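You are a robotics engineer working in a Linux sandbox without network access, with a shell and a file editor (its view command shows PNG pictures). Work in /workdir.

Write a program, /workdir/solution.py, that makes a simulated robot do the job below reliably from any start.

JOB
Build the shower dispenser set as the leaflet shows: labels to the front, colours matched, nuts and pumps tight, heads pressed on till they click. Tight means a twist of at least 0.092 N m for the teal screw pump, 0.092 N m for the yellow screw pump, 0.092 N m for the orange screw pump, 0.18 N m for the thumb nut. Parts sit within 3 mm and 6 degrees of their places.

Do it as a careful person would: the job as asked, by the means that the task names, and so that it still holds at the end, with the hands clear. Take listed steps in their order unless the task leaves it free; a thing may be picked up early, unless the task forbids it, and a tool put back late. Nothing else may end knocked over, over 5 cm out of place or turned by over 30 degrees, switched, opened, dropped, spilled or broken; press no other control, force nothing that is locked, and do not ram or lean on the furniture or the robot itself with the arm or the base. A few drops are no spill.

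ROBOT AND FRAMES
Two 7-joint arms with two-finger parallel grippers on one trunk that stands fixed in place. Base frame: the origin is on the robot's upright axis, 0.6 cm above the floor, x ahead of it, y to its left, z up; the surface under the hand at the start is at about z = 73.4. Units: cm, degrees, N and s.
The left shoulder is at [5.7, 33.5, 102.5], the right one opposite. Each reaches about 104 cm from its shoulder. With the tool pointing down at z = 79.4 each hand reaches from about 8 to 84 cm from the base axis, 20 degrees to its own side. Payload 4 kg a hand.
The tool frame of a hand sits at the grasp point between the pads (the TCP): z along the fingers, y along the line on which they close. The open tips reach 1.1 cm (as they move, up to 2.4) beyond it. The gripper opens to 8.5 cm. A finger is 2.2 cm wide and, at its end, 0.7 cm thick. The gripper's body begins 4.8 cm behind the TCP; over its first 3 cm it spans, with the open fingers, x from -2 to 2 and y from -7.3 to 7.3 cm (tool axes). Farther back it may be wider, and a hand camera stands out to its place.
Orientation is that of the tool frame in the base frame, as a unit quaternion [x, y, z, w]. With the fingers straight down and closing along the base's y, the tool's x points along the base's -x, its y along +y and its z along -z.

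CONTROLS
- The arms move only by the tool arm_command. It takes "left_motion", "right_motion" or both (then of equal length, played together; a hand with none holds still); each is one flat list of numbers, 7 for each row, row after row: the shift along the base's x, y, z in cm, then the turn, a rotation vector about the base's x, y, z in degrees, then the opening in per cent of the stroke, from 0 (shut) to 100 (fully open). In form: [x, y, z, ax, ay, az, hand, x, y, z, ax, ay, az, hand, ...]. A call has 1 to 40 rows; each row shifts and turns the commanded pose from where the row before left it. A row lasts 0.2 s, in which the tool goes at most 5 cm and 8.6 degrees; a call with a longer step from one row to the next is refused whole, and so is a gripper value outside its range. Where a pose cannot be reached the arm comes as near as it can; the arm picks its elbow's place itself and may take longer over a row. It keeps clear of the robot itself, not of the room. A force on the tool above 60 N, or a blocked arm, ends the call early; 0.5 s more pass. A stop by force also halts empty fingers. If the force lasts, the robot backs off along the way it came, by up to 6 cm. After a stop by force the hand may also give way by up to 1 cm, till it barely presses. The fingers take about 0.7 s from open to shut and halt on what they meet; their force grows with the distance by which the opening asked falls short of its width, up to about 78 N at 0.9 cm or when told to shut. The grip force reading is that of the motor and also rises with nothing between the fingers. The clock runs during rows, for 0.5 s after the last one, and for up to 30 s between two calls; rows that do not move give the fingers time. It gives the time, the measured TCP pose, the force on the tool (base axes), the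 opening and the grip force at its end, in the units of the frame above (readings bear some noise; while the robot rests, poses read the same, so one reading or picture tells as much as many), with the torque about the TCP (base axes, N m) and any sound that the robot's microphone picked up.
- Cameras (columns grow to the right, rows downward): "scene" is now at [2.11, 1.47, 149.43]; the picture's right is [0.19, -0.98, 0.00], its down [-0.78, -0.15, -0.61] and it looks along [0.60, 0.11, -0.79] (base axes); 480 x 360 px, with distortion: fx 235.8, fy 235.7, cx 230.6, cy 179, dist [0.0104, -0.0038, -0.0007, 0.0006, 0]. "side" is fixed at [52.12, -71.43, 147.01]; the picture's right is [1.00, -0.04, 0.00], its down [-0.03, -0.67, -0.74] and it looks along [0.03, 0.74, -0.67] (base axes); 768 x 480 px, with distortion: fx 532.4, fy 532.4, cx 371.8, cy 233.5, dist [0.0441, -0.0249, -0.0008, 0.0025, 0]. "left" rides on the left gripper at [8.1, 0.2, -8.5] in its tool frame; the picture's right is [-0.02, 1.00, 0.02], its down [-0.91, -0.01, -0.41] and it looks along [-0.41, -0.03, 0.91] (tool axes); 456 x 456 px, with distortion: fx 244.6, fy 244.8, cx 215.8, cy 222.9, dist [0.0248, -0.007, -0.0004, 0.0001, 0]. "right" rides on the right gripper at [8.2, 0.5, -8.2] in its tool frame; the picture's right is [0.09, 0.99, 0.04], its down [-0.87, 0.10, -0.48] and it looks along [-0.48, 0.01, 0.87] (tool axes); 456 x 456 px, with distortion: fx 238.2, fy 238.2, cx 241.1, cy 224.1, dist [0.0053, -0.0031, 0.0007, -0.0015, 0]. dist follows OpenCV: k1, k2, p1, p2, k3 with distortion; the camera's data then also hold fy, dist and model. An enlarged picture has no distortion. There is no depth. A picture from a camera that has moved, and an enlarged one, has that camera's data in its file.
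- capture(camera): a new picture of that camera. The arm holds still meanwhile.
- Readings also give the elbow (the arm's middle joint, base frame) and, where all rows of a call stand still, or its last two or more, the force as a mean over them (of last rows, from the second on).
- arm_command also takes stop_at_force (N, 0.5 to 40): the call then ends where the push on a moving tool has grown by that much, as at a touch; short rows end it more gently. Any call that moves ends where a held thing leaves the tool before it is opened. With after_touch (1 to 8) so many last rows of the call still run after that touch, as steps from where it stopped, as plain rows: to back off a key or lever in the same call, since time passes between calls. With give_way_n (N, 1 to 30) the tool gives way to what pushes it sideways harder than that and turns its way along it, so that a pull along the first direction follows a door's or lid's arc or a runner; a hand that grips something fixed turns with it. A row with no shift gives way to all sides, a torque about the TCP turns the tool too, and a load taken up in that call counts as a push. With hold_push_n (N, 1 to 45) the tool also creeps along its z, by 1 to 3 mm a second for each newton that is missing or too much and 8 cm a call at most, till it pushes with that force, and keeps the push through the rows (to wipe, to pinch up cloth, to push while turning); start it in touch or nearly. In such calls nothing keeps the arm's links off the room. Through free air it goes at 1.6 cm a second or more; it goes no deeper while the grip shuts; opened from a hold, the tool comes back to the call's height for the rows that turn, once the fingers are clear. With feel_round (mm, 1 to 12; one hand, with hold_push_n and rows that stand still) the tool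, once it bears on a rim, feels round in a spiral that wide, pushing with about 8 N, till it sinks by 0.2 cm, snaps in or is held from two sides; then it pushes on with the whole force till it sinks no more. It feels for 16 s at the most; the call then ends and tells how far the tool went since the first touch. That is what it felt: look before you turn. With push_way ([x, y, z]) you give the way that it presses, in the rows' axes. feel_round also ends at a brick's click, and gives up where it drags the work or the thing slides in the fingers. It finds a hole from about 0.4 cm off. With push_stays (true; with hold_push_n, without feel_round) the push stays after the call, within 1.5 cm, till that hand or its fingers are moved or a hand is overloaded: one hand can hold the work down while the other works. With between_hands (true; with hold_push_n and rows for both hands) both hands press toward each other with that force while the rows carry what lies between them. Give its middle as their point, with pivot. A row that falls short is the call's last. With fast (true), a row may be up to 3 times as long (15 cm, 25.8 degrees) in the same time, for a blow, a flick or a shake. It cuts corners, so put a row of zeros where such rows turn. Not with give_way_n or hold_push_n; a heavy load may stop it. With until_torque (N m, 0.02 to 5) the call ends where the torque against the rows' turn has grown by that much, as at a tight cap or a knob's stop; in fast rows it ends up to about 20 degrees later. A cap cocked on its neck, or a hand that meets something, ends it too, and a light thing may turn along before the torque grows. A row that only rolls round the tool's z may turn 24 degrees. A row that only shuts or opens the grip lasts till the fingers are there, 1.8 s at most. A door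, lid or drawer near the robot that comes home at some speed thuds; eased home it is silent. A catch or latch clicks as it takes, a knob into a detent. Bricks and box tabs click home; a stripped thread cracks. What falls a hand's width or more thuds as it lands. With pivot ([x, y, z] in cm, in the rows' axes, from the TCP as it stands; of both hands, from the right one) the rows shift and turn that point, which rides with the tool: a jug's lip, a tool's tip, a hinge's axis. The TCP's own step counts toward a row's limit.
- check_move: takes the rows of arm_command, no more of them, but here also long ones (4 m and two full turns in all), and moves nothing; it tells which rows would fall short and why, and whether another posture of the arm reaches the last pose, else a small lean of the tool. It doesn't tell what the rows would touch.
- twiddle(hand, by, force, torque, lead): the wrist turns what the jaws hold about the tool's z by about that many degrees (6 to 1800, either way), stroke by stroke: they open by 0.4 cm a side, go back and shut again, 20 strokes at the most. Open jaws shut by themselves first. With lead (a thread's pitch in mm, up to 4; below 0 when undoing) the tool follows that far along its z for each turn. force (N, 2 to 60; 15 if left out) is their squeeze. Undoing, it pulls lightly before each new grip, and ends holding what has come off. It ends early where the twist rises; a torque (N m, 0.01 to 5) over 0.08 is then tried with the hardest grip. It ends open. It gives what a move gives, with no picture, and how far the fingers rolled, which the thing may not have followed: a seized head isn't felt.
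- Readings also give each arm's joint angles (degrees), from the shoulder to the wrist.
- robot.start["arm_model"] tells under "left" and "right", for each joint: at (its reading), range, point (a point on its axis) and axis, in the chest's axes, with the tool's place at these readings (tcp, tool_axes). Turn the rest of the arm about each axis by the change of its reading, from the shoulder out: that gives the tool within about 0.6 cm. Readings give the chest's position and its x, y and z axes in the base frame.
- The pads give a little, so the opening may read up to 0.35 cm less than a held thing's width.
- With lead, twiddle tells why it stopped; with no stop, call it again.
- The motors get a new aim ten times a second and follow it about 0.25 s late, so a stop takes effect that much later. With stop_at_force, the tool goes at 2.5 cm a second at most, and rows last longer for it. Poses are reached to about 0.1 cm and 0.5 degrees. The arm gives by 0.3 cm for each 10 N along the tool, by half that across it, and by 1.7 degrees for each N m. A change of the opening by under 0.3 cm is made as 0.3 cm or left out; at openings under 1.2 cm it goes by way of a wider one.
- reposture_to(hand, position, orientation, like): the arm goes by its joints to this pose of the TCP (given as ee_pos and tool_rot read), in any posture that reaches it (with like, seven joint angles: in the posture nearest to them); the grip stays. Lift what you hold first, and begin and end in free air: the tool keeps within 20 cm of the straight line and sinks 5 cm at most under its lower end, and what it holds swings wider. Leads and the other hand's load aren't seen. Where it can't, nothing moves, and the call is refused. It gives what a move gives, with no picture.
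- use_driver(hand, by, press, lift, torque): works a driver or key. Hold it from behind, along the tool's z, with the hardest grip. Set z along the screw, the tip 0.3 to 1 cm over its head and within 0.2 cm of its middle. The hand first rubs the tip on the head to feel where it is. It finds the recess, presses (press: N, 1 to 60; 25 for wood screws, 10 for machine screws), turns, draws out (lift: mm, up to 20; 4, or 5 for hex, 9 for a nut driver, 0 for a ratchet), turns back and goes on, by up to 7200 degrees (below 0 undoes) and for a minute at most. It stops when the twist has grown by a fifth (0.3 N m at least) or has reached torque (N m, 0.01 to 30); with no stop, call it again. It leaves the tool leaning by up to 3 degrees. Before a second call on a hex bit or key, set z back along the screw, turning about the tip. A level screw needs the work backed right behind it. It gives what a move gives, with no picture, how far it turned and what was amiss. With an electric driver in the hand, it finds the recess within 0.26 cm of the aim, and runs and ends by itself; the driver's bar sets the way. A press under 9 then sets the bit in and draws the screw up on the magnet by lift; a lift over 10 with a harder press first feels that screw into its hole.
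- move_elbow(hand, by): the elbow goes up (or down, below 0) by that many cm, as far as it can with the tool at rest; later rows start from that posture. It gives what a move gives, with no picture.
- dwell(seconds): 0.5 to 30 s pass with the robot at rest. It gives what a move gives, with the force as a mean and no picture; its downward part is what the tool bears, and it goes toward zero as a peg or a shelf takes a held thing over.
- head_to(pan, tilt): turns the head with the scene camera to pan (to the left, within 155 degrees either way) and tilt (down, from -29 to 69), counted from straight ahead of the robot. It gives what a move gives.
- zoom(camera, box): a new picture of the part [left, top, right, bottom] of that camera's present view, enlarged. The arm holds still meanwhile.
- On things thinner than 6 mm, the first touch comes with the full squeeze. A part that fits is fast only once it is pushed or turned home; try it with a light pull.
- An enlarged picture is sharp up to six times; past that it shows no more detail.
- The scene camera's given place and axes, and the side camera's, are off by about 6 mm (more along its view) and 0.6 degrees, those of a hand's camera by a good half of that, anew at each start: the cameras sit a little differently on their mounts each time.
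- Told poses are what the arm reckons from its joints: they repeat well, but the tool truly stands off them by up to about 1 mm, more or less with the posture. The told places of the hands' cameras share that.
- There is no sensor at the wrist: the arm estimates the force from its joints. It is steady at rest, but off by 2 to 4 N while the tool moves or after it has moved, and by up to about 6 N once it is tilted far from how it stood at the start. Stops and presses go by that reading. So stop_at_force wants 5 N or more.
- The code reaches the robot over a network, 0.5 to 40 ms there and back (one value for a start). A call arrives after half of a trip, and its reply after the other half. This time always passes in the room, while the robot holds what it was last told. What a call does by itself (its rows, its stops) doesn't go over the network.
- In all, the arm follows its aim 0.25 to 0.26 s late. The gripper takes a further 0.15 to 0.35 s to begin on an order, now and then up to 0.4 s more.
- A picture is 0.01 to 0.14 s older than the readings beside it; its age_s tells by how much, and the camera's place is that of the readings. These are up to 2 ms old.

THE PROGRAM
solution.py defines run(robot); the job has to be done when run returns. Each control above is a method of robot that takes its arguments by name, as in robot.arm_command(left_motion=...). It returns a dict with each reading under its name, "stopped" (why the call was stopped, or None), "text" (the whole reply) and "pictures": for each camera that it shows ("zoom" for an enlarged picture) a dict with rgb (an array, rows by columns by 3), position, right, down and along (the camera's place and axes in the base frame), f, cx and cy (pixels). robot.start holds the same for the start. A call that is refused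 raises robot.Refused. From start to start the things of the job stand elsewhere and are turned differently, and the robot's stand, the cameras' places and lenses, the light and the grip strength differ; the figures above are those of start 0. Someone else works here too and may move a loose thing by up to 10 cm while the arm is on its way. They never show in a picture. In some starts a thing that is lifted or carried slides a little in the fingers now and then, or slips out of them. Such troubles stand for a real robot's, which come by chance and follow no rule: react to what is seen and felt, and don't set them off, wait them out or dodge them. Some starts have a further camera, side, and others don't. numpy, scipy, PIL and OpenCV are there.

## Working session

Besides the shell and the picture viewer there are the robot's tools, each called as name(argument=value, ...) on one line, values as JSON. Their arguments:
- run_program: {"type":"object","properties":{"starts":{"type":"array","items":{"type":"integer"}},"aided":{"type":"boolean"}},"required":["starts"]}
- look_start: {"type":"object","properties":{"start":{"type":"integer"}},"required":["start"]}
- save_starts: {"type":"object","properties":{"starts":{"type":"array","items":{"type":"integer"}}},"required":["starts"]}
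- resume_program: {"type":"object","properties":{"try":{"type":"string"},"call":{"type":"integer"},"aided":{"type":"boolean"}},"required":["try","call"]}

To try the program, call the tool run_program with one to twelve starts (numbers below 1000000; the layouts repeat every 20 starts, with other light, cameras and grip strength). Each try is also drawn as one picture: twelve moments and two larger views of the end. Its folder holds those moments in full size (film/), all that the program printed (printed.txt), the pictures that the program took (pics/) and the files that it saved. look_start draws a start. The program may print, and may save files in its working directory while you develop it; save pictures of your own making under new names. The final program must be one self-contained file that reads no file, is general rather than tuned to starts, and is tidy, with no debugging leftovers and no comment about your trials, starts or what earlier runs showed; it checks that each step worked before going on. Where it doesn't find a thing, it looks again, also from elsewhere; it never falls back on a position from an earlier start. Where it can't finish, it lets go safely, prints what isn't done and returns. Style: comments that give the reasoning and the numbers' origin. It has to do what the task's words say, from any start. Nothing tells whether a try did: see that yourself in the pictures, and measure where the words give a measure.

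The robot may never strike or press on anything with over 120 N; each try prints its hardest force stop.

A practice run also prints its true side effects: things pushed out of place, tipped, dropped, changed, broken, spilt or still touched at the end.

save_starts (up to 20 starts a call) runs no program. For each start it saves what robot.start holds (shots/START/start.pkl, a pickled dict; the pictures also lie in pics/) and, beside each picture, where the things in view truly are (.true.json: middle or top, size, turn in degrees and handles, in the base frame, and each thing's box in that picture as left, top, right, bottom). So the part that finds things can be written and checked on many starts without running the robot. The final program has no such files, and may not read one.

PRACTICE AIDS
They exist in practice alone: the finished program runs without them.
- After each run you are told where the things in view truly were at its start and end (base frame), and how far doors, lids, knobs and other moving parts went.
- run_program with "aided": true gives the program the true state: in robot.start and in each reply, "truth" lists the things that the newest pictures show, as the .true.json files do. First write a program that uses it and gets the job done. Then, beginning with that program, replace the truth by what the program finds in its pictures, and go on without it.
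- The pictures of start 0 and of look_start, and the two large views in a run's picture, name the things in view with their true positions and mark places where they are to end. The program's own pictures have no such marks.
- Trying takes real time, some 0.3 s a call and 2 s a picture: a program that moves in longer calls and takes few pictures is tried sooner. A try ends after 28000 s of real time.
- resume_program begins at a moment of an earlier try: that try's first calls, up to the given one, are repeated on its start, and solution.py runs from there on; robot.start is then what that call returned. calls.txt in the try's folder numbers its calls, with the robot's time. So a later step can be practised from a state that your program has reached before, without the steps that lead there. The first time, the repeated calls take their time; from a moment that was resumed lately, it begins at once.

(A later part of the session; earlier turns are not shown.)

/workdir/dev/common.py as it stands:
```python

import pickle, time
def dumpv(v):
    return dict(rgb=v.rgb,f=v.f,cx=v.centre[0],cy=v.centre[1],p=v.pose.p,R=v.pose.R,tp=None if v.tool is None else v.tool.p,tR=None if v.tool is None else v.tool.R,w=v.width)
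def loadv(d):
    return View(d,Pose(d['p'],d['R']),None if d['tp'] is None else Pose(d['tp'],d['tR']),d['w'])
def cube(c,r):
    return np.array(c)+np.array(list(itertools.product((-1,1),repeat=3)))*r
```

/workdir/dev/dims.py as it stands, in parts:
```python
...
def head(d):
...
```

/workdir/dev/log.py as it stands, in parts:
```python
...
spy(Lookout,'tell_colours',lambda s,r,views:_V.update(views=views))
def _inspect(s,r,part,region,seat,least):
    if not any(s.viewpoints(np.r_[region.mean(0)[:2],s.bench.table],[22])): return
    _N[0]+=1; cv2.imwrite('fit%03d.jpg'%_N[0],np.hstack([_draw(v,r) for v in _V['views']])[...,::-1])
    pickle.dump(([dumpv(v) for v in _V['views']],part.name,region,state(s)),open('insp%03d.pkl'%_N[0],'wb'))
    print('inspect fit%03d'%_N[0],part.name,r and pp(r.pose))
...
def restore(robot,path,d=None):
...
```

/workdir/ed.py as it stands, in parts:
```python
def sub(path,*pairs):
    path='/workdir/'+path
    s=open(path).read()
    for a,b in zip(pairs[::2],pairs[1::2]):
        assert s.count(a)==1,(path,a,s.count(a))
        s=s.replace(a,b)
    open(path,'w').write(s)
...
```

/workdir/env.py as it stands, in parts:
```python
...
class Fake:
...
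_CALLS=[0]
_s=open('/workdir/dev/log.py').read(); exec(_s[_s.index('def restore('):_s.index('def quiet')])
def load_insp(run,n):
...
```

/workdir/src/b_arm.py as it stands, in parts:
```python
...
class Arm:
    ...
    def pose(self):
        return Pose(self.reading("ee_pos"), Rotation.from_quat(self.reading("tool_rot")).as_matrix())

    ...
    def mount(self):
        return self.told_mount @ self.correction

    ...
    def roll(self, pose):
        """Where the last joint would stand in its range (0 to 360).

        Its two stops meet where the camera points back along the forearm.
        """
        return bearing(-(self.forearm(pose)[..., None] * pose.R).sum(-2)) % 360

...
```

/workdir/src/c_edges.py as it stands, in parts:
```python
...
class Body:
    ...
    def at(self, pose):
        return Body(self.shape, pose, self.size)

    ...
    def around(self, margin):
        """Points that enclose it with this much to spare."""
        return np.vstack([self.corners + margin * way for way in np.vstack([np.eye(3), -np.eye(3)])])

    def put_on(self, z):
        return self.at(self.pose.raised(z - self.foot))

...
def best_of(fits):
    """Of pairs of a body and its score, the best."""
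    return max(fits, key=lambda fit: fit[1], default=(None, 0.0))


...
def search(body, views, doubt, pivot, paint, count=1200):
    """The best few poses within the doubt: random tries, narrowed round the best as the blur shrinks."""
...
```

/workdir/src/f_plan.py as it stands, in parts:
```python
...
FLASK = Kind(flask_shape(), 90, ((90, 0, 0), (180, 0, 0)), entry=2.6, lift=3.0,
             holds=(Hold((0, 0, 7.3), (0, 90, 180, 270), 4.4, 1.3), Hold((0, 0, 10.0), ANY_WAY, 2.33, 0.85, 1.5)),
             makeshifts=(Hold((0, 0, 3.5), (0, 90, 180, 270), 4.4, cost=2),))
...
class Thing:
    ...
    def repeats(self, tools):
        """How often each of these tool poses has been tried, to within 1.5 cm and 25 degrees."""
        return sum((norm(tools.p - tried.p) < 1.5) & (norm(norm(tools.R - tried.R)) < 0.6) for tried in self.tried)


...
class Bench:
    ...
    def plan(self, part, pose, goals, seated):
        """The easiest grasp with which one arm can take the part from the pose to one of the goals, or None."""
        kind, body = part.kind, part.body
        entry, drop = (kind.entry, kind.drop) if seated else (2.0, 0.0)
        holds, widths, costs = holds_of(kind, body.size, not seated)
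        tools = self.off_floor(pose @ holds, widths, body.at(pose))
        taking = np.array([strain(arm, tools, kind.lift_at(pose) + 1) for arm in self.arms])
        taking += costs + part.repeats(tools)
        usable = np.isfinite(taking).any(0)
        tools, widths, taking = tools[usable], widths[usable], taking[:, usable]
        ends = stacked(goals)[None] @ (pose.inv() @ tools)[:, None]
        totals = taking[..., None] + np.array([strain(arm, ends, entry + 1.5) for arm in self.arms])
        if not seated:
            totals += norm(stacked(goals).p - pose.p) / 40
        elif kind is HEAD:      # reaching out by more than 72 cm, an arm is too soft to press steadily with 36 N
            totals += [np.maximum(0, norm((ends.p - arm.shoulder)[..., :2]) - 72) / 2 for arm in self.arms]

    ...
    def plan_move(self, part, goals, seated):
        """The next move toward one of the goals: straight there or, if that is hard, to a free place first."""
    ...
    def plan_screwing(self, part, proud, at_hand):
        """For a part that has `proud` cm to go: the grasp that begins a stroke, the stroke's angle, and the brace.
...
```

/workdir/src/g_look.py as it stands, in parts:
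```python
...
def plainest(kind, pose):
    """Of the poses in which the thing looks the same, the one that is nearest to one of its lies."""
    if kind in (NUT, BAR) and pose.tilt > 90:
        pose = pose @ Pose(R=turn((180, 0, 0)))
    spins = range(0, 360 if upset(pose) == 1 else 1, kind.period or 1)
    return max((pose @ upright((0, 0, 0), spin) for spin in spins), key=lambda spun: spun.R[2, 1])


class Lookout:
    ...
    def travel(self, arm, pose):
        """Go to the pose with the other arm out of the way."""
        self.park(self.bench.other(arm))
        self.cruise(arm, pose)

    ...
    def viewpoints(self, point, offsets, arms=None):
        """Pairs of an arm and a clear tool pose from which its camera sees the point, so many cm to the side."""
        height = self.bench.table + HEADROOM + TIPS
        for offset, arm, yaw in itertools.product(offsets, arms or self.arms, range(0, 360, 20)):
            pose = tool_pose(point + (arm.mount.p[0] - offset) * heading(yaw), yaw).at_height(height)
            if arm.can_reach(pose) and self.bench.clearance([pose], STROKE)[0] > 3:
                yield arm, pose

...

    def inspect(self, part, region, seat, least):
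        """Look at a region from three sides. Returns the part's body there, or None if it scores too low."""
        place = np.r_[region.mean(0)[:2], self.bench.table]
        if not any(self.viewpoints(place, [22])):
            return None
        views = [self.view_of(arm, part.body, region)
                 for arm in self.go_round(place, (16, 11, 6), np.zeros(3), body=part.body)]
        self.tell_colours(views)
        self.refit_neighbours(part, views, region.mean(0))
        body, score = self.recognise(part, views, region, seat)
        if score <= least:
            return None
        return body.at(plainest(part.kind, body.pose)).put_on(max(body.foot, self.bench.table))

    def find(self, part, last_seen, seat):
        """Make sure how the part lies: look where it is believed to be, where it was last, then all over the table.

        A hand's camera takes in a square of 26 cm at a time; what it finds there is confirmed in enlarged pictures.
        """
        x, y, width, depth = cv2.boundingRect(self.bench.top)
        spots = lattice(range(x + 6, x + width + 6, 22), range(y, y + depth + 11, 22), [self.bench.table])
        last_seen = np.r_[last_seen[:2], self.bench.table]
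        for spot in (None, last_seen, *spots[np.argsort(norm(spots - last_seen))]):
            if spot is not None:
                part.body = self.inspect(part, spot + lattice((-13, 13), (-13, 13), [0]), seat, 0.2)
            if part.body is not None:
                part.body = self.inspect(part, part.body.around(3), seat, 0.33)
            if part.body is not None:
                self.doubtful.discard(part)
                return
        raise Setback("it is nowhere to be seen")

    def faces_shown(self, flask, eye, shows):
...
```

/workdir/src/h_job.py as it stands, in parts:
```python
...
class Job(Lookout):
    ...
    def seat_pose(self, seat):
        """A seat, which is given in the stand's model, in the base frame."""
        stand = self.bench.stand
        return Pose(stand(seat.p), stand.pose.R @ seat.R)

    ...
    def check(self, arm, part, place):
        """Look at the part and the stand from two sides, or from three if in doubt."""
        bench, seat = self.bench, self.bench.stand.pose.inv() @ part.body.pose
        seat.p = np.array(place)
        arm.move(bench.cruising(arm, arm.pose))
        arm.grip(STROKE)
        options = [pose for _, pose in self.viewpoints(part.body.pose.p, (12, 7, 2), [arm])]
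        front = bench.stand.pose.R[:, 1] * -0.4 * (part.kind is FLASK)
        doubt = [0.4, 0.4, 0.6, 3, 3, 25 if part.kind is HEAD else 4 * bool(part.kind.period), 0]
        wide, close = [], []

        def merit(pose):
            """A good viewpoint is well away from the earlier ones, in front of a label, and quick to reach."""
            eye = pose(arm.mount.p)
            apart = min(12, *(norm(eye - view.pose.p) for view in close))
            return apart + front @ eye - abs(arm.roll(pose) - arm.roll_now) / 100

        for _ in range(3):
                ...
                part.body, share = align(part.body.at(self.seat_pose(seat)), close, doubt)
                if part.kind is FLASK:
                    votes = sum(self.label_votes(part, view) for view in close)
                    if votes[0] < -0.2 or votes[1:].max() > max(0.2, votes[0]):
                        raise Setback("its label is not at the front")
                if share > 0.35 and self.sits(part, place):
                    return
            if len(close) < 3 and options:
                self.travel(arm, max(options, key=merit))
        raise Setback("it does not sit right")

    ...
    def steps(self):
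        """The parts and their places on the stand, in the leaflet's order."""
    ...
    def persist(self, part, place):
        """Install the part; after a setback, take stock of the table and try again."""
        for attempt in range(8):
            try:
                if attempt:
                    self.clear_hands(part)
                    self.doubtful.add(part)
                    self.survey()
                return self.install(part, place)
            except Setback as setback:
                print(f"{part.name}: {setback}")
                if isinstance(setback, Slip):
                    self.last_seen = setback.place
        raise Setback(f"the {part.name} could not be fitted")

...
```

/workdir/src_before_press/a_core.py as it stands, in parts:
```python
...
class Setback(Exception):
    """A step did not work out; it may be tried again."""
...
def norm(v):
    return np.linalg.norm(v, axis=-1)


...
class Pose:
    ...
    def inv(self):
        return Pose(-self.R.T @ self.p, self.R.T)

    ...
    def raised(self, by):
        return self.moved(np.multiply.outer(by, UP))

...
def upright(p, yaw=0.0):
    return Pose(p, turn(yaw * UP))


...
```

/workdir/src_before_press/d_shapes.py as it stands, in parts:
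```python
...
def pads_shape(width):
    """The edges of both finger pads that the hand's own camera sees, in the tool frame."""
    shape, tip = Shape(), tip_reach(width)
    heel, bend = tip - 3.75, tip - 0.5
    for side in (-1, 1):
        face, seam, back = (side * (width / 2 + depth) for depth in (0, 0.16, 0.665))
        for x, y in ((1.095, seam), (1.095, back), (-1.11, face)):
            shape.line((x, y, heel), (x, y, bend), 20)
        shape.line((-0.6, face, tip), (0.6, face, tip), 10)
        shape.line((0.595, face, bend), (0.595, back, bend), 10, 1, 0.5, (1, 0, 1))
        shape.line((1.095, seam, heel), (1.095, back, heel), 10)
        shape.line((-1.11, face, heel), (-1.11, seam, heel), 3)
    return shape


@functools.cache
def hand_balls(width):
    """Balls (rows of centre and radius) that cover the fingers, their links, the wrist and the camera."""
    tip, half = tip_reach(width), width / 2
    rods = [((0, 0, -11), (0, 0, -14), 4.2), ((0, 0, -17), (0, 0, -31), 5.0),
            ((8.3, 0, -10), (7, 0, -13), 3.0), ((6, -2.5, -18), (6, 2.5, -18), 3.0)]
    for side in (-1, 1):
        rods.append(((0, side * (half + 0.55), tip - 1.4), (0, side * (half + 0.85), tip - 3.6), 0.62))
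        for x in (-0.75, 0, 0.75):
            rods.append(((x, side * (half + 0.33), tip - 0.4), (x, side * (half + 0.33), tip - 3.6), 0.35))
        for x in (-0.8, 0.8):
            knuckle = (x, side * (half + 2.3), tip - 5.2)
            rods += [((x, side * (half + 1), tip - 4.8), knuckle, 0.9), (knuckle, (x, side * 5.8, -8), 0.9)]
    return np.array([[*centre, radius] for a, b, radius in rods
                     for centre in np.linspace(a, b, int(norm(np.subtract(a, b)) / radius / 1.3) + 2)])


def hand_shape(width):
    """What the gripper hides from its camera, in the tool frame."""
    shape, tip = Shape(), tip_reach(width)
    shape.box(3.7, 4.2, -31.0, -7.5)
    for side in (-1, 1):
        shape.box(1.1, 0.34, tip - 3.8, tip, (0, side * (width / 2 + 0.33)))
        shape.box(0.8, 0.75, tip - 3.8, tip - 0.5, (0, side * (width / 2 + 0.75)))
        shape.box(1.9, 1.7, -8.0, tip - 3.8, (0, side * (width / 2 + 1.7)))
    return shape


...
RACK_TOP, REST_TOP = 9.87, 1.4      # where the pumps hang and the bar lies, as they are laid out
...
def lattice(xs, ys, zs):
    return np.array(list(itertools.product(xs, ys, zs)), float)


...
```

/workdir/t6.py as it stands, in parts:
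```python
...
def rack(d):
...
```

View /workdir/pics/m.png

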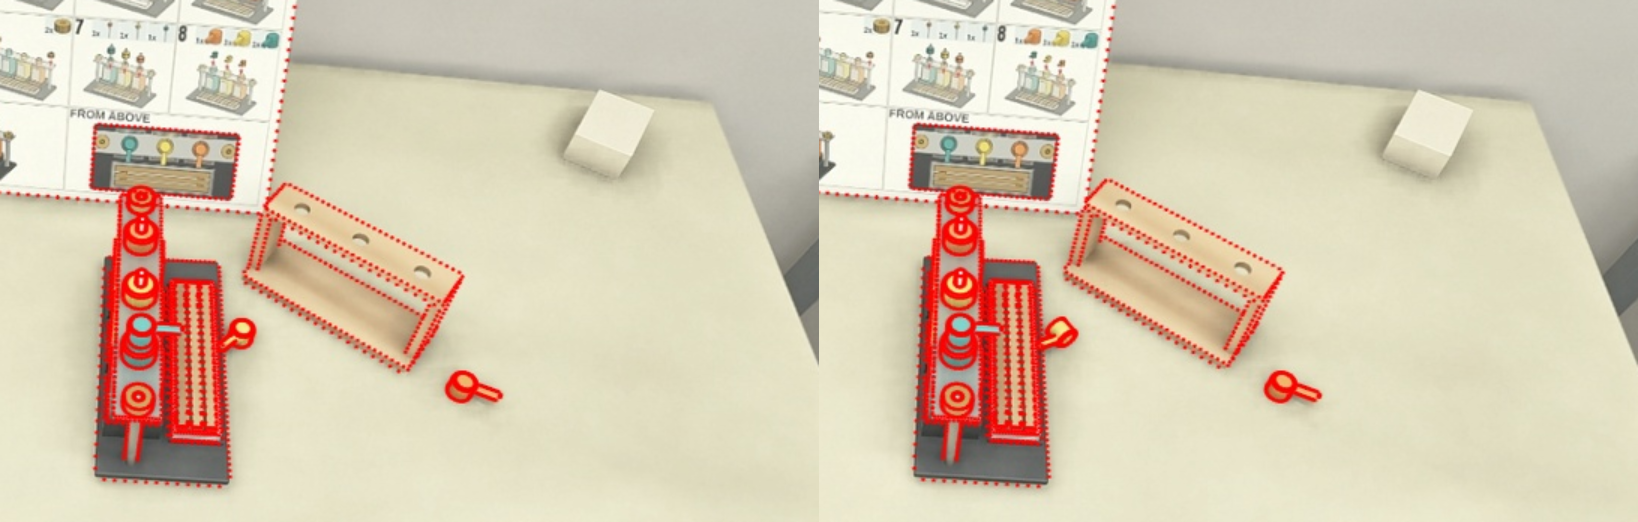

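```bash
cd /workdir && cat > t42.py <<'EOF'
from env import *
for n in (4,5,6):
    job=restore(Fake(),f'/workdir/runs/044_start216/state_sb{n}.pkl')
    b=job.bench; arm=job.arms[1]; rack=job.things['rack'].body
    pts=rack(lattice(np.linspace(-1,9.19,9),[2.1],[RACK_TOP]))
    print(n,arm.pose.inv()(pts).round(1).tolist())
EOF
python t42.py; python - <<'EOF'
import cv2
a=cv2.imread('/workdir/runs/044_start216/film/09_1884s.png'); print(a.shape)
EOF
```

```text
4 [[-5.4, -3.4, -8.4], [-5.1, -2.2, -8.3], [-4.7, -1.0, -8.1], [-4.3, 0.2, -7.9], [-4.0, 1.4, -7.8], [-3.6, 2.6, -7.6], [-3.3, 3.8, -7.5], [-2.9, 5.0, -7.3], [-2.5, 6.2, -7.2]]
5 [[-5.5, -3.4, -8.5], [-5.2, -2.2, -8.3], [-4.8, -1.0, -8.2], [-4.4, 0.1, -8.0], [-4.1, 1.3, -7.9], [-3.7, 2.5, -7.7], [-3.3, 3.7, -7.6], [-3.0, 4.9, -7.4], [-2.6, 6.1, -7.2]]
6 [[-5.7, -3.2, -8.5], [-5.4, -2.1, -8.4], [-5.0, -0.9, -8.2], [-4.6, 0.3, -8.0], [-4.3, 1.5, -7.9], [-3.9, 2.7, -7.7], [-3.6, 3.9, -7.6], [-3.2, 5.1, -7.4], [-2.9, 6.3, -7.2]]
(400, 640, 3)
```

View /workdir/runs/044_start216/film/09_1884s.png

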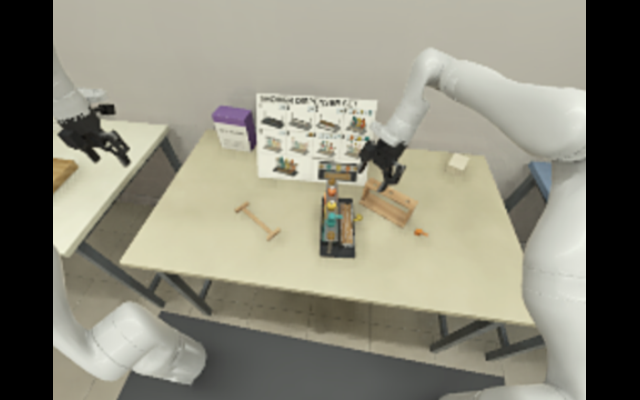

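```bash
cd /workdir && grep -n "thumb nut" runs/044_start207/log.txt | cut -c1-200 | tail -12; grep -n "fit08[0-9]\|fit090" runs/044_start207/log.txt | cut -c1-200; echo; grep -h "^check" runs/04[0-4]_start*/log.txt runs/03[0-9]_start*/log.txt 2>/dev/null | grep -c . ; python - <<'EOF'
import glob,re,collections,numpy as np
D=collections.defaultdict(list)
for f in sorted(glob.glob('/workdir/runs/0[234]*_start*/log.txt')):
    for l in open(f):
        m=re.search(r'check (.*) (True|False) \[(.*)\] yaw (\S+) tilt (\S+)',l)
        if m: D[m[1].split()[-1]].append([m[2]=='True',*map(float,m[3].split()),float(m[5])])
for k,v in D.items():
    v=np.array(v); print(k,len(v),'fail',int((1-v[:,0]).sum()),'z pct',np.percentile(v[:,3],[1,10,50,90,99]).round(2),'xy',np.percentile(np.hypot(v[:,1],v[:,2]),[50,90,99]).round(2))
EOF
```

```text
6:carton(0) 0.70; carton(1) 0.70; teal flask(0) 0.62; yellow flask(0) 0.53; orange flask(0) 0.58; rack(0) 0.52; teal pump(0) 0.55; yellow pump(0) 0.58; orange pump(0) 0.60; bamboo grid(0) 0.68; drip d
106:plan first thumb nut left cost 4.8 w 2.3 lean 38  to [64.6  33.33 83.86] yaw 19 tilt 0
123:check first thumb nut True [-0.06 -0.02 -0.03] yaw 90 tilt 1
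125:plan second thumb nut left cost 3.4 w 2.3 lean 22  to [71.53 13.31 83.86] yaw -11 tilt 0
140:check second thumb nut False [0.01 0.2  0.43] yaw 60 tilt 3
143:check second thumb nut False [0.01 0.2  0.43] yaw 60 tilt 3
146:second thumb nut: it does not sit right
148:survey fit086 ('teal', 'yellow', 'orange') missing [] doubtful ['carton', 'second thumb nut']
149:second thumb nut(1) 0.42; best 0.47; inspect fit087 second thumb nut [71.42 13.15 83.86] yaw -77 tilt 2
155:check second thumb nut True [-0.04  0.11  0.26] yaw 0 tilt 1
301:DONE ['second thumb nut: it does not sit right', 'teal head: it has not clicked', 'yellow head: it has not clicked'] 2610s
136:   fit080 look q=0.58 d [-0.  -0.1  0.   0.   0.   0. ] at [71.56 13.2  84.42] yaw -10.9 size 0.967 0.1s
138:   fit081 refit_stand q=0.61 d [-0.06 -0.18  0.    0.    0.   -0.75] at [65.44 22.29 73.75] yaw -71.6 size 0.967 0.4s
139:   fit082 check q=0.64 d [ 0.19  0.05  0.43  0.41 -3.13  0.  ] at [71.58 13.08 84.29] yaw -11.6 size 0.967 0.2s
141:   fit083 refit_stand q=0.61 d [ 0.  0.  0.  0.  0. -0.] at [65.44 22.29 73.75] yaw -71.6 size 0.967 0.6s
142:   fit084 check q=0.64 d [ 0.19  0.05  0.43  0.34 -3.   -0.  ] at [71.57 13.08 84.29] yaw -11.6 size 0.967 0.2s
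147:   fit085 refit_stand q=0.62 d [-1.5   1.19  0.    0.    0.   -0.44] at [65.47 22.34 73.75] yaw -71.6 size 0.967 0.7s
148:survey fit086 ('teal', 'yellow', 'orange') missing [] doubtful ['carton', 'second thumb nut']
149:second thumb nut(1) 0.42; best 0.47; inspect fit087 second thumb nut [71.42 13.15 83.86] yaw -77 tilt 2
151:   fit088 look q=0.55 d [ 0.11 -0.04  0.    0.    0.    0.  ] at [71.52 13.04 83.86] yaw -71.6 size 0.967 0.1s
153:   fit089 refit_stand q=0.64 d [ 0.04 -0.06  0.    0.    0.   -0.06] at [65.5  22.28 73.75] yaw -71.7 size 0.967 0.4s
154:   fit090 check q=0.75 d [ 0.09  0.07  0.26  0.74 -0.03  0.  ] at [71.53 13.09 84.12] yaw -71.7 size 0.967 0.2s

382
dish 47 fail 0 z pct [-0.07 -0.03  0.    0.07  0.14] xy [0.07 0.1  0.13]
grid 48 fail 2 z pct [-0.28 -0.01  0.07  0.14  0.31] xy [0.08 0.14 0.37]
flask 140 fail 0 z pct [-0.01  0.02  0.07  0.1   0.14] xy [0.05 0.1  0.14]
bar 45 fail 0 z pct [-0.07 -0.05 -0.02  0.02  0.04] xy [0.06 0.09 0.11]
nut 93 fail 2 z pct [-0.1  -0.03  0.03  0.11  0.43] xy [0.04 0.09 0.2 ]
pump 124 fail 0 z pct [-0.1  -0.03  0.02  0.07  0.1 ] xy [0.03 0.06 0.08]
head 115 fail 0 z pct [-0.04  0.    0.06  0.11  0.21] xy [0.03 0.06 0.1 ]
```

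View /workdir/runs/044_start207/fit084.jpg

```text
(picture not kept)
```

```bash
cd /workdir && rm -rf src_before_palm && cp -r src src_before_palm && cat ed.py && grep -n "def best_of" -A4 src/*.py && grep -n "inspect(" -r src dev | cut -c1-200 && cat > /tmp/e1.py <<'EOF'
from ed import *
sub('src/d_shapes.py',
'''    """Balls (rows of centre and radius) that cover the fingers, their links, the wrist and the camera."""''',
'''    """Balls (rows of centre and radius) that cover the fingers, their links, the palm, the wrist and the camera."""''',
'''    for side in (-1, 1):
        rods.append(((0, side * (half + 0.55), tip - 1.4), (0, side * (half + 0.85), tip - 3.6), 0.62))
''',
'''    for side in (-1, 1):
        rods += [((0, side * (half + 0.55), tip - 1.4), (0, side * (half + 0.85), tip - 3.6), 0.62),
                 ((side * 2.7, -1.8, -8.7), (side * 2.7, 1.8, -8.7), 1.6)]
''')
sub('src/f_plan.py','taking += costs + part.repeats(tools)\n','taking += costs + part.repeats(tools) ** 2\n')
sub('src/h_job.py','for attempt in range(8):','for attempt in range(12):',
'''        options = [pose for _, pose in self.viewpoints(part.body.pose.p, (12, 7, 2), [arm])]
''','''        options = list(self.viewpoints(part.body.pose.p, (12, 7, 2)))
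''',
'''        def merit(pose):
            """A good viewpoint is well away from the earlier ones, in front of a label, and quick to reach."""
            eye = pose(arm.mount.p)
            apart = min(12, *(norm(eye - view.pose.p) for view in close))
            return apart + front @ eye - abs(arm.roll(pose) - arm.roll_now) / 100
''','''        def merit(option):
            """A good viewpoint is well away from the earlier ones, in front of a label, and quick to reach."""
            viewer, pose = option
            eye = pose(viewer.mount.p)
            apart = min(12, *(norm(eye - view.pose.p) for view in close))
            return apart + front @ eye - abs(viewer.roll(pose) - viewer.roll_now) / 100 - 5 * (viewer is not arm)
''',
'''                self.travel(arm, max(options, key=merit))
''','''                arm, pose = max(options, key=merit)
                self.travel(arm, pose)
''')
sub('src/g_look.py',
'''    def inspect(self, part, region, seat, least):
        """Look at a region from three sides. Returns the part's body there, or None if it scores too low."""
        place = np.r_[region.mean(0)[:2], self.bench.table]
        if not any(self.viewpoints(place, [22])):
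            return None
''','''    def inspect(self, part, region, seat):
        """Look at a region from three sides. Returns the part's body there, or None, and its score."""
        place = np.r_[region.mean(0)[:2], self.bench.table]
        if not any(self.viewpoints(place, [22])):
            return None, 0.0
''',
'''        if score <= least:
            return None
        return body.at(plainest(part.kind, body.pose)).put_on(max(body.foot, self.bench.table))
''','''        if score <= 0.2:
            return None, 0.0
        return body.at(plainest(part.kind, body.pose)).put_on(max(body.foot, self.bench.table)), score
''',
'''        last_seen = np.r_[last_seen[:2], self.bench.table]
''','''        last_seen, sightings = np.r_[last_seen[:2], self.bench.table], []
''',
'''                part.body = self.inspect(part, spot + lattice((-13, 13), (-13, 13), [0]), seat, 0.2)
            if part.body is not None:
                part.body = self.inspect(part, part.body.around(3), seat, 0.33)
            if part.body is not None:
                self.doubtful.discard(part)
                return
        raise Setback("it is nowhere to be seen")
''','''                part.body, _ = self.inspect(part, spot + lattice((-13, 13), (-13, 13), [0]), seat)
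            if part.body is not None:
                sightings.append(self.inspect(part, part.body.around(3), seat))
            part.body, (body, score) = None, best_of(sightings)
            if score > 0.33:        # a weaker fit counts only once the rest of the table has shown nothing better
                break
        if score < 0.27:
            raise Setback("it is nowhere to be seen")
        part.body = body
        self.doubtful.discard(part)
''')
sub('dev/log.py','def _inspect(s,r,part,region,seat,least):\n','def _inspect(s,r,part,region,seat):\n    r=r[0]\n')
EOF
PYTHONPATH=. python /tmp/e1.py && diff -r src_before_palm src | head -5; cat t41.py
```

```text
def sub(path,*pairs):
    path='/workdir/'+path
    s=open(path).read()
    for a,b in zip(pairs[::2],pairs[1::2]):
        assert s.count(a)==1,(path,a,s.count(a))
        s=s.replace(a,b)
    open(path,'w').write(s)
def between(path,a,b,new):
    path='/workdir/'+path
    s=open(path).read()
    assert s.count(a)==1,(path,a,s.count(a))
    i=s.index(a); j=s.index(b,i+1) if b else len(s)
    open(path,'w').write(s[:i]+new+s[j:])
src/c_edges.py:236:def best_of(fits):
src/c_edges.py-237-    """Of pairs of a body and its score, the best."""
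src/c_edges.py-238-    return max(fits, key=lambda fit: fit[1], default=(None, 0.0))
src/c_edges.py-239-
src/c_edges.py-240-
src/g_look.py:320:    def inspect(self, part, region, seat, least):
src/g_look.py:344:                part.body = self.inspect(part, spot + lattice((-13, 13), (-13, 13), [0]), seat, 0.2)
src/g_look.py:346:                part.body = self.inspect(part, part.body.around(3), seat, 0.33)
dev/log.py:54:def _inspect(s,r,part,region,seat,least):
diff -r src_before_palm/d_shapes.py src/d_shapes.py
24c24
<     """Balls (rows of centre and radius) that cover the fingers, their links, the wrist and the camera."""
---
>     """Balls (rows of centre and radius) that cover the fingers, their links, the palm, the wrist and the camera."""
from env import *
import resource,tracemalloc
tracemalloc.start()
def mem():
    a=tracemalloc.get_traced_memory()[1]>>20; tracemalloc.reset_peak(); return a
for run in sys.argv[1:]:
    fs=glob.glob(f'runs/{run}/state_*pump.pkl')
    f=max(fs,key=lambda f:pickle.load(open(f,'rb'))['calls'])
    job=restore(Fake(),f); out=[]
    for name,place in job.steps()[-3:]:
        part=job.things[name]; goal=job.seat_pose(Pose(place)); g=job.bench.plan_move(part,[goal],True)
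        out.append('%s %.1f %s %dMB'%(g.arm.side,g.cost,'r%.0f'%norm((goal.p-g.arm.shoulder)[:2]) if g.goal is goal else 'RELAY',mem()))
    part=job.things['teal pump']; job.bench.things.append(part)
    part.body=Body(PUMP.shape,Pose((38,-5,80),turn((82,0,0))),1.0).put_on(job.bench.table)
    g=job.bench.plan_move(part,job.bench.free_places(part,part.body,1),False)
    print(run,out,mem(),flush=True)
```

```bash
cd /workdir && cat > t43.py <<'EOF'
from env import *
new_balls=hand_balls
_s=open('src_before_palm/d_shapes.py').read(); ns=dict(globals()); exec(_s[_s.index('@functools.cache'):_s.index('def hand_shape')],ns); old_balls=ns['hand_balls']
for run in sys.argv[1:]:
    fs=sorted((f for f in glob.glob(f'runs/{run}/state_*.pkl') if '_sb' not in f),key=lambda f:pickle.load(open(f,'rb'))['calls'])
    diffs=[]
    for f in fs:
        job=restore(Fake(),f); left=[(n,p) for n,p in job.steps() if job.things[n] in job.bench.things]
        if not left: continue
        name,place=left[0]; part=job.things[name]; kind=part.kind
        if part.body is None: continue
        period=90 if kind is FLASK else kind.period or 30
        out=[]
        for hand_balls in (old_balls,new_balls):
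            goals=[job.seat_pose(upright(place,y)) for y in range(0,360,period)]; o=[]
            for gs in ([[g] for g in goals] if kind is FLASK else [goals]):
                try:
                    g=job.bench.plan_move(part,gs,True); o.append('%s %.1f%s'%(g.arm.side[0],g.cost,'' if g.goal in gs else 'R'))
                except Setback as e: o.append(str(e))
            if kind.lead:
                keep=part.body; part.body=keep.at(goals[0].raised(kind.drop))
                g,st,br=job.bench.plan_screwing(part,kind.drop,g.arm); o.append('screw %s %d %.0f %.1f'%(g.arm.side[0],st,g.tool.tilt,br.cost)); part.body=keep
            out.append(o)
        if out[0]!=out[1]: diffs.append((name,*out))
    print(run,len(fs),diffs,flush=True)
EOF
nproc; python - <<'EOF' > /tmp/runs.txt
import glob,re
best={}
for d in sorted(glob.glob('/workdir/runs/*_start*')):
    if len(glob.glob(d+'/state_*head.pkl'))==3 and glob.glob(d+'/state_ready.pkl'): best[int(d.split('start')[-1])%20]=d.split('/')[-1]
print('\n'.join(best[k] for k in sorted(best)))
EOF
wc -l /tmp/runs.txt; time (cat /tmp/runs.txt | OMP_NUM_THREADS=1 xargs -P 4 -n 5 python t43.py)
```

```text
2
16 /tmp/runs.txt
044_start220 15 []
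044_start207 15 []
044_start219 15 []
021_start1 15 []
044_start210 15 []
044_start214 15 []
021_start2 15 []
044_start211 15 []
044_start215 15 []
032_start164 15 []
044_start212 15 []
044_start216 15 []
033_start165 15 []
044_start213 15 []
044_start217 15 []
044_start218 15 []
real	1m55.407s
user	3m35.119s
sys	0m3.648s
```

```bash
cd /workdir && python - <<'EOF'
import glob,re,pickle,numpy as np
for f in sorted(glob.glob('/workdir/runs/0[234]*_start*/log.txt')):
    for l in open(f):
        m=re.search(r'best (\S+); inspect fit(\d+) (.*)',l)
        if not m: continue
        p=f.replace('log.txt','insp%s.pkl'%m[2])
        if 0.15<float(m[1])<0.38:
            try: region=pickle.load(open(p,'rb'))[2]
            except Exception: continue
            if np.ptp(region[:,2])>0: print(f.split('/')[-2],m[2],m[1],m[3])
EOF
```

```text
024_start104 128 0.23 yellow head None
024_start104 130 0.32 yellow head None
024_start104 132 0.34 yellow head [ 65.07 -13.5   75.84] yaw -84 tilt 90
024_start105 125 0.18 teal pump None
024_start105 173 0.19 teal pump None
024_start107 227 0.32 yellow pump None
024_start110 034 0.35 yellow flask [58.3  12.37 73.4 ] yaw 43 tilt 0
024_start110 063 0.29 lock bar None
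024_start110 067 0.26 lock bar None
024_start110 084 0.31 lock bar None
024_start110 109 0.27 lock bar None
024_start110 112 0.19 lock bar None
024_start110 114 0.29 lock bar None
024_start110 133 0.32 lock bar None
024_start110 139 0.28 lock bar None
024_start110 143 0.17 lock bar None
024_start113 070 0.30 lock bar None
024_start113 077 0.24 lock bar None
024_start113 079 0.24 lock bar None
024_start113 081 0.31 lock bar None
024_start113 084 0.30 lock bar None
024_start113 103 0.27 lock bar None
024_start113 106 0.29 lock bar None
024_start113 109 0.31 lock bar None
024_start113 127 0.27 lock bar None
024_start118 140 0.29 yellow pump None
027_start105 029 0.32 teal pump None
033_start161 239 0.35 first thumb nut [38.07 -5.93 74.51] yaw -24 tilt 90
033_start165 194 0.21 teal head None
033_start165 196 0.37 teal head [ 53.6  -19.24  75.42] yaw 8 tilt 90
033_start172 065 0.19 yellow flask None
033_start172 070 0.23 yellow flask None
033_start172 080 0.24 yellow flask None
033_start172 083 0.22 yellow flask None
033_start172 086 0.21 yellow flask None
033_start172 096 0.20 yellow flask None
033_start172 099 0.19 yellow flask None
033_start172 102 0.21 yellow flask None
033_start172 112 0.26 yellow flask None
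033_start172 115 0.18 yellow flask None
033_start172 118 0.23 yellow flask None
033_start172 128 0.25 yellow flask None
033_start172 131 0.21 yellow flask None
033_start172 134 0.23 yellow flask None
033_start172 144 0.25 yellow flask None
033_start172 147 0.19 yellow flask None
033_start172 150 0.21 yellow flask None
044_start216 165 0.36 yellow head [58.74 -6.62 75.82] yaw 131 tilt 90
044_start216 170 0.30 yellow head None
044_start216 172 0.33 yellow head None
044_start216 174 0.30 yellow head None
044_start216 186 0.33 yellow head None
044_start216 188 0.36 yellow head [58.73 -6.59 75.84] yaw 130 tilt 91
```

```bash
cd /workdir && sed -i 's/if score < 0.27:/if score < 0.28:/' src/g_look.py && cat dev/xr.py dev/xs.py; grep -n "== saved" runs/044_start207/log.txt | head -12;  grep -n "== saved" runs/044_start216/log.txt | tail -12
```

```text
def run(robot):
    import glob
    quiet()
    for f in sorted(glob.glob('/workdir/runs/0[2-9]*/state_*.pkl'),reverse=True):
        n=pickle.load(open(f,'rb'))['now']
        if abs(n['t']-robot.start['t'])<3 and norm(np.subtract(n['left_joint angles'],robot.start['left_joint angles']))<3 and norm(np.subtract(n['right_joint angles'],robot.start['right_joint angles']))<3: break
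    else: return say('no state',robot.start['t'])
    say('resume',f); job=restore(robot,f)
    if '_sb' in f:
        first=[1]; ins=Job.install
        def once(s,*a):
            if first: first.pop(); raise Setback('resumed')
            return ins(s,*a)
        Job.install=once
    finish(job)
def run(robot):
    import glob
    quiet()
    for f in sorted(glob.glob('/workdir/runs/0[2-9]*/state_*.pkl'),reverse=True):
        n=pickle.load(open(f,'rb'))['now']
        if abs(n['t']-robot.start['t'])<3 and norm(np.subtract(n['left_joint angles'],robot.start['left_joint angles']))<3 and norm(np.subtract(n['right_joint angles'],robot.start['right_joint angles']))<3: break
    else: return say('no state',robot.start['t'])
    say('resume',f); job=restore(robot,f)
    if '_sb' in f:
        first=[1]; ins=Job.install
        def once(s,*a):
            if first: first.pop(); raise Setback('resumed')
            return ins(s,*a)
        Job.install=once
    finish(job,job.unfitted()[0].name)
7:== saved ready call 29 t 50.0
21:== saved drip_dish call 60 t 110.8
35:== saved bamboo_grid call 85 t 140.9
55:== saved teal_flask call 116 t 197.4
73:== saved yellow_flask call 145 t 247.2
91:== saved orange_flask call 174 t 289.1
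105:== saved lock_bar call 201 t 324.0
124:== saved first_thumb_nut call 337 t 572.0
145:== saved sb1 call 595 t 939.6
156:== saved second_thumb_nut call 644 t 1020.0
174:== saved teal_pump call 764 t 1208.9
192:== saved yellow_pump call 903 t 1419.1
198:== saved orange_pump call 948 t 1473.2
205:== saved sb1 call 960 t 1489.6
246:== saved sb2 call 1068 t 1700.5
262:== saved teal_head call 1119 t 1778.3
269:== saved sb3 call 1130 t 1796.7
280:== saved sb4 call 1164 t 1891.3
292:== saved sb5 call 1198 t 1982.2
304:== saved sb6 call 1233 t 2073.5
325:== saved sb7 call 1342 t 2363.4
361:== saved sb8 call 1443 t 2575.5
378:== saved yellow_head call 1494 t 2657.1
397:== saved orange_head call 1530 t 2701.7
```

```bash
cd /workdir && ./mk xs
```

```text
(no output)
```

resume_program(try="044_start207", call=595)

```text
start 207: the program ran to its end; ended at 1036 s after 53 calls; force stops 0; side effects: none; picture: runs/045_start207/film.png
truly, at the start (base frame, cm): dispenser stand middle [65.5, 22.4, 79.3], turned -71.0 degrees; shampoo refill flask middle [68.6, 39.5, 79.0], turned 138.0 degrees; conditioner refill flask middle [43.7, -3.3, 79.0], turned -154.0 degrees; shower gel refill flask middle [68.8, 5.6, 79.0], turned -91.0 degrees; lock bar middle [39.7, 28.3, 75.4], turned 71.0 degrees; drip dish middle [58.5, -7.9, 74.4], turned 90.0 degrees; bamboo drip grid middle [49.0, 29.3, 74.4], turned -95.0 degrees; thumb nut middle [58.1, -38.7, 74.3], turned -44.0 degrees; thumb nut middle [43.5, -40.2, 74.3], turned -112.0 degrees; teal screw pump middle [72.4, -25.7, 80.8], turned -103.0 degrees; yellow screw pump middle [73.1, -19.8, 80.8], turned 52.0 degrees; orange screw pump middle [73.8, -13.8, 80.8], turned 10.0 degrees; teal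 pump head middle [60.3, -21.6, 74.6], turned -40.0 degrees; yellow pump head middle [38.7, -24.8, 74.6], turned 139.0 degrees; orange pump head middle [50.4, -21.9, 74.6], turned -71.0 degrees; lock bar rest middle [39.3, 28.2, 74.5], turned -92.0 degrees
truly, at the end (base frame, cm): dispenser stand middle [65.5, 22.4, 79.3], turned -71.0 degrees; shampoo refill flask middle [66.2, 29.0, 79.9], turned -72.0 degrees; conditioner refill flask middle [68.0, 23.2, 79.9], turned -72.0 degrees; shower gel refill flask middle [70.0, 17.6, 79.9], turned -72.0 degrees; lock bar middle [68.0, 23.2, 83.6], turned 109.0 degrees; drip dish middle [62.7, 21.5, 75.3], turned 108.0 degrees; bamboo drip grid middle [62.8, 21.5, 75.7], turned -72.0 degrees; thumb nut middle [64.7, 33.4, 84.4], turned 101.0 degrees; thumb nut middle [71.5, 13.1, 84.4], turned -2.0 degrees; teal screw pump middle [72.4, -25.7, 80.8], turned -103.0 degrees; yellow screw pump middle [73.1, -19.8, 80.8], turned 52.0 degrees; orange screw pump middle [73.8, -13.8, 80.8], turned 10.0 degrees; teal pump head middle [60.3, -21.6, 74.6], turned -40.0 degrees; yellow pump head middle [38.7, -24.8, 74.6], turned 139.0 degrees; orange pump head middle [50.4, -21.9, 74.6], turned -71.0 degrees
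resume /workdir/runs/044_start207/state_sb1.pkl
DONE [] 76s
```

resume_program(try="044_start216", call=1130)

```text
start 216: the program ran to its end; ended at 1985 s after 99 calls; force stops 0; side effects: none; picture: runs/046_start216/film.png
truly, at the start (base frame, cm): dispenser stand middle [53.6, 0.0, 80.3], turned 7.0 degrees; shampoo refill flask middle [62.3, 30.8, 80.0], turned 97.0 degrees; conditioner refill flask middle [36.4, 35.3, 80.0], turned 105.0 degrees; shower gel refill flask middle [49.8, 43.0, 80.0], turned 32.0 degrees; lock bar middle [51.0, 28.3, 76.2], turned -116.0 degrees; drip dish middle [39.5, 20.0, 75.3], turned -87.0 degrees; bamboo drip grid middle [36.4, -21.0, 75.3], turned 87.0 degrees; thumb nut middle [42.8, -25.4, 75.2], turned -100.0 degrees; thumb nut middle [49.9, -32.9, 75.2], turned -147.0 degrees; teal screw pump middle [61.0, -21.7, 81.8], turned 52.0 degrees; yellow screw pump middle [63.9, -16.3, 81.8], turned 134.0 degrees; orange screw pump middle [66.9, -11.0, 81.8], turned -84.0 degrees; teal pump head middle [42.2, -15.5, 75.6], turned 25.0 degrees; yellow pump head middle [52.3, -15.9, 75.6], turned -84.0 degrees; orange pump head middle [55.2, -28.6, 75.6], turned -22.0 degrees; pump rack middle [63.9, -16.3, 79.5], turned -119.0 degrees
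truly, at the end (base frame, cm): dispenser stand middle [53.7, 0.0, 80.3], turned 7.0 degrees; shampoo refill flask middle [47.2, 2.1, 80.9], turned 6.0 degrees; conditioner refill flask middle [53.4, 2.8, 80.9], turned 5.0 degrees; shower gel refill flask middle [59.4, 3.5, 80.9], turned 5.0 degrees; lock bar middle [53.4, 2.7, 84.7], turned 6.0 degrees; drip dish middle [54.0, -2.9, 76.3], turned 7.0 degrees; bamboo drip grid middle [54.0, -2.9, 76.7], turned -173.0 degrees; thumb nut middle [64.1, 4.0, 85.5], turned 41.0 degrees; thumb nut middle [42.6, 1.6, 85.5], turned 31.0 degrees; teal screw pump middle [47.2, 2.1, 82.4], turned -97.0 degrees; yellow screw pump middle [53.4, 2.8, 82.4], turned -107.0 degrees; orange screw pump middle [59.4, 3.5, 82.4], turned 93.0 degrees; teal pump head middle [47.4, 1.0, 88.3], turned 7.0 degrees; yellow pump head middle [53.5, 1.7, 88.2], turned 5.0 degrees; orange pump head middle [55.2, -28.6, 75.6], turned -22.0 degrees; lock bar rest middle [50.7, 28.4, 75.3], turned -123.0 degrees
resume /workdir/runs/044_start216/state_sb3.pkl
DONE [] 231s
```

```bash
cd /workdir && grep -E "check|screw|plan|inspect|SETBACK" runs/045_start207/log.txt | cut -c1-200; echo; grep -E "check|screw|plan|inspect|SETBACK|force" runs/046_start216/log.txt | cut -c1-220
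```

```text
second thumb nut(1) 0.43; best 0.46; inspect fit003 second thumb nut [71.43 13.14 83.87] yaw -83 tilt 1
screw right 80 lean 23 proud 0.01 brace 22/15,0
   fit006 check q=0.46 d [0.03 0.04 0.04 0.04 5.45 0.  ] at [71.39 13.05 83.9 ] yaw -72.0 size 0.967 0.2s
check second thumb nut True [-0.03  0.04  0.04] yaw -0 tilt 5

yellow head(1) 0.28; best 0.37; inspect fit003 yellow head [58.74 -6.61 75.84] yaw 130 tilt 90
plan yellow head left cost 19.4 w 1.8 lean 0 RELAY to [ 55.3  -13.45  75.66] yaw -60 tilt 90
plan yellow head left cost 8.0 w 4.2 lean 46  to [ 53.47 -12.08  74.62] yaw 30 tilt 0
plan yellow head left cost 0.2 w 2.1 lean 0  to [53.31  2.8  87.35] yaw 7 tilt 0
   #1211 t=1965 arm_command {'stop_at_force': 5} l [53.41, 2.69, 90.79] F [0.5, -0.1, 2.2] M [-0.05, 0.17, 0.0] w 2.07 29.5 stopped in row 11 (left hand): force
   fit025 check q=0.59 d [ 0.02  0.04  0.11  2.64 -0.8  -1.1 ] at [53.38  2.83 87.46] yaw 5.4 size 0.985 0.2s
check yellow head True [0.02 0.04 0.11] yaw -1 tilt 3
```

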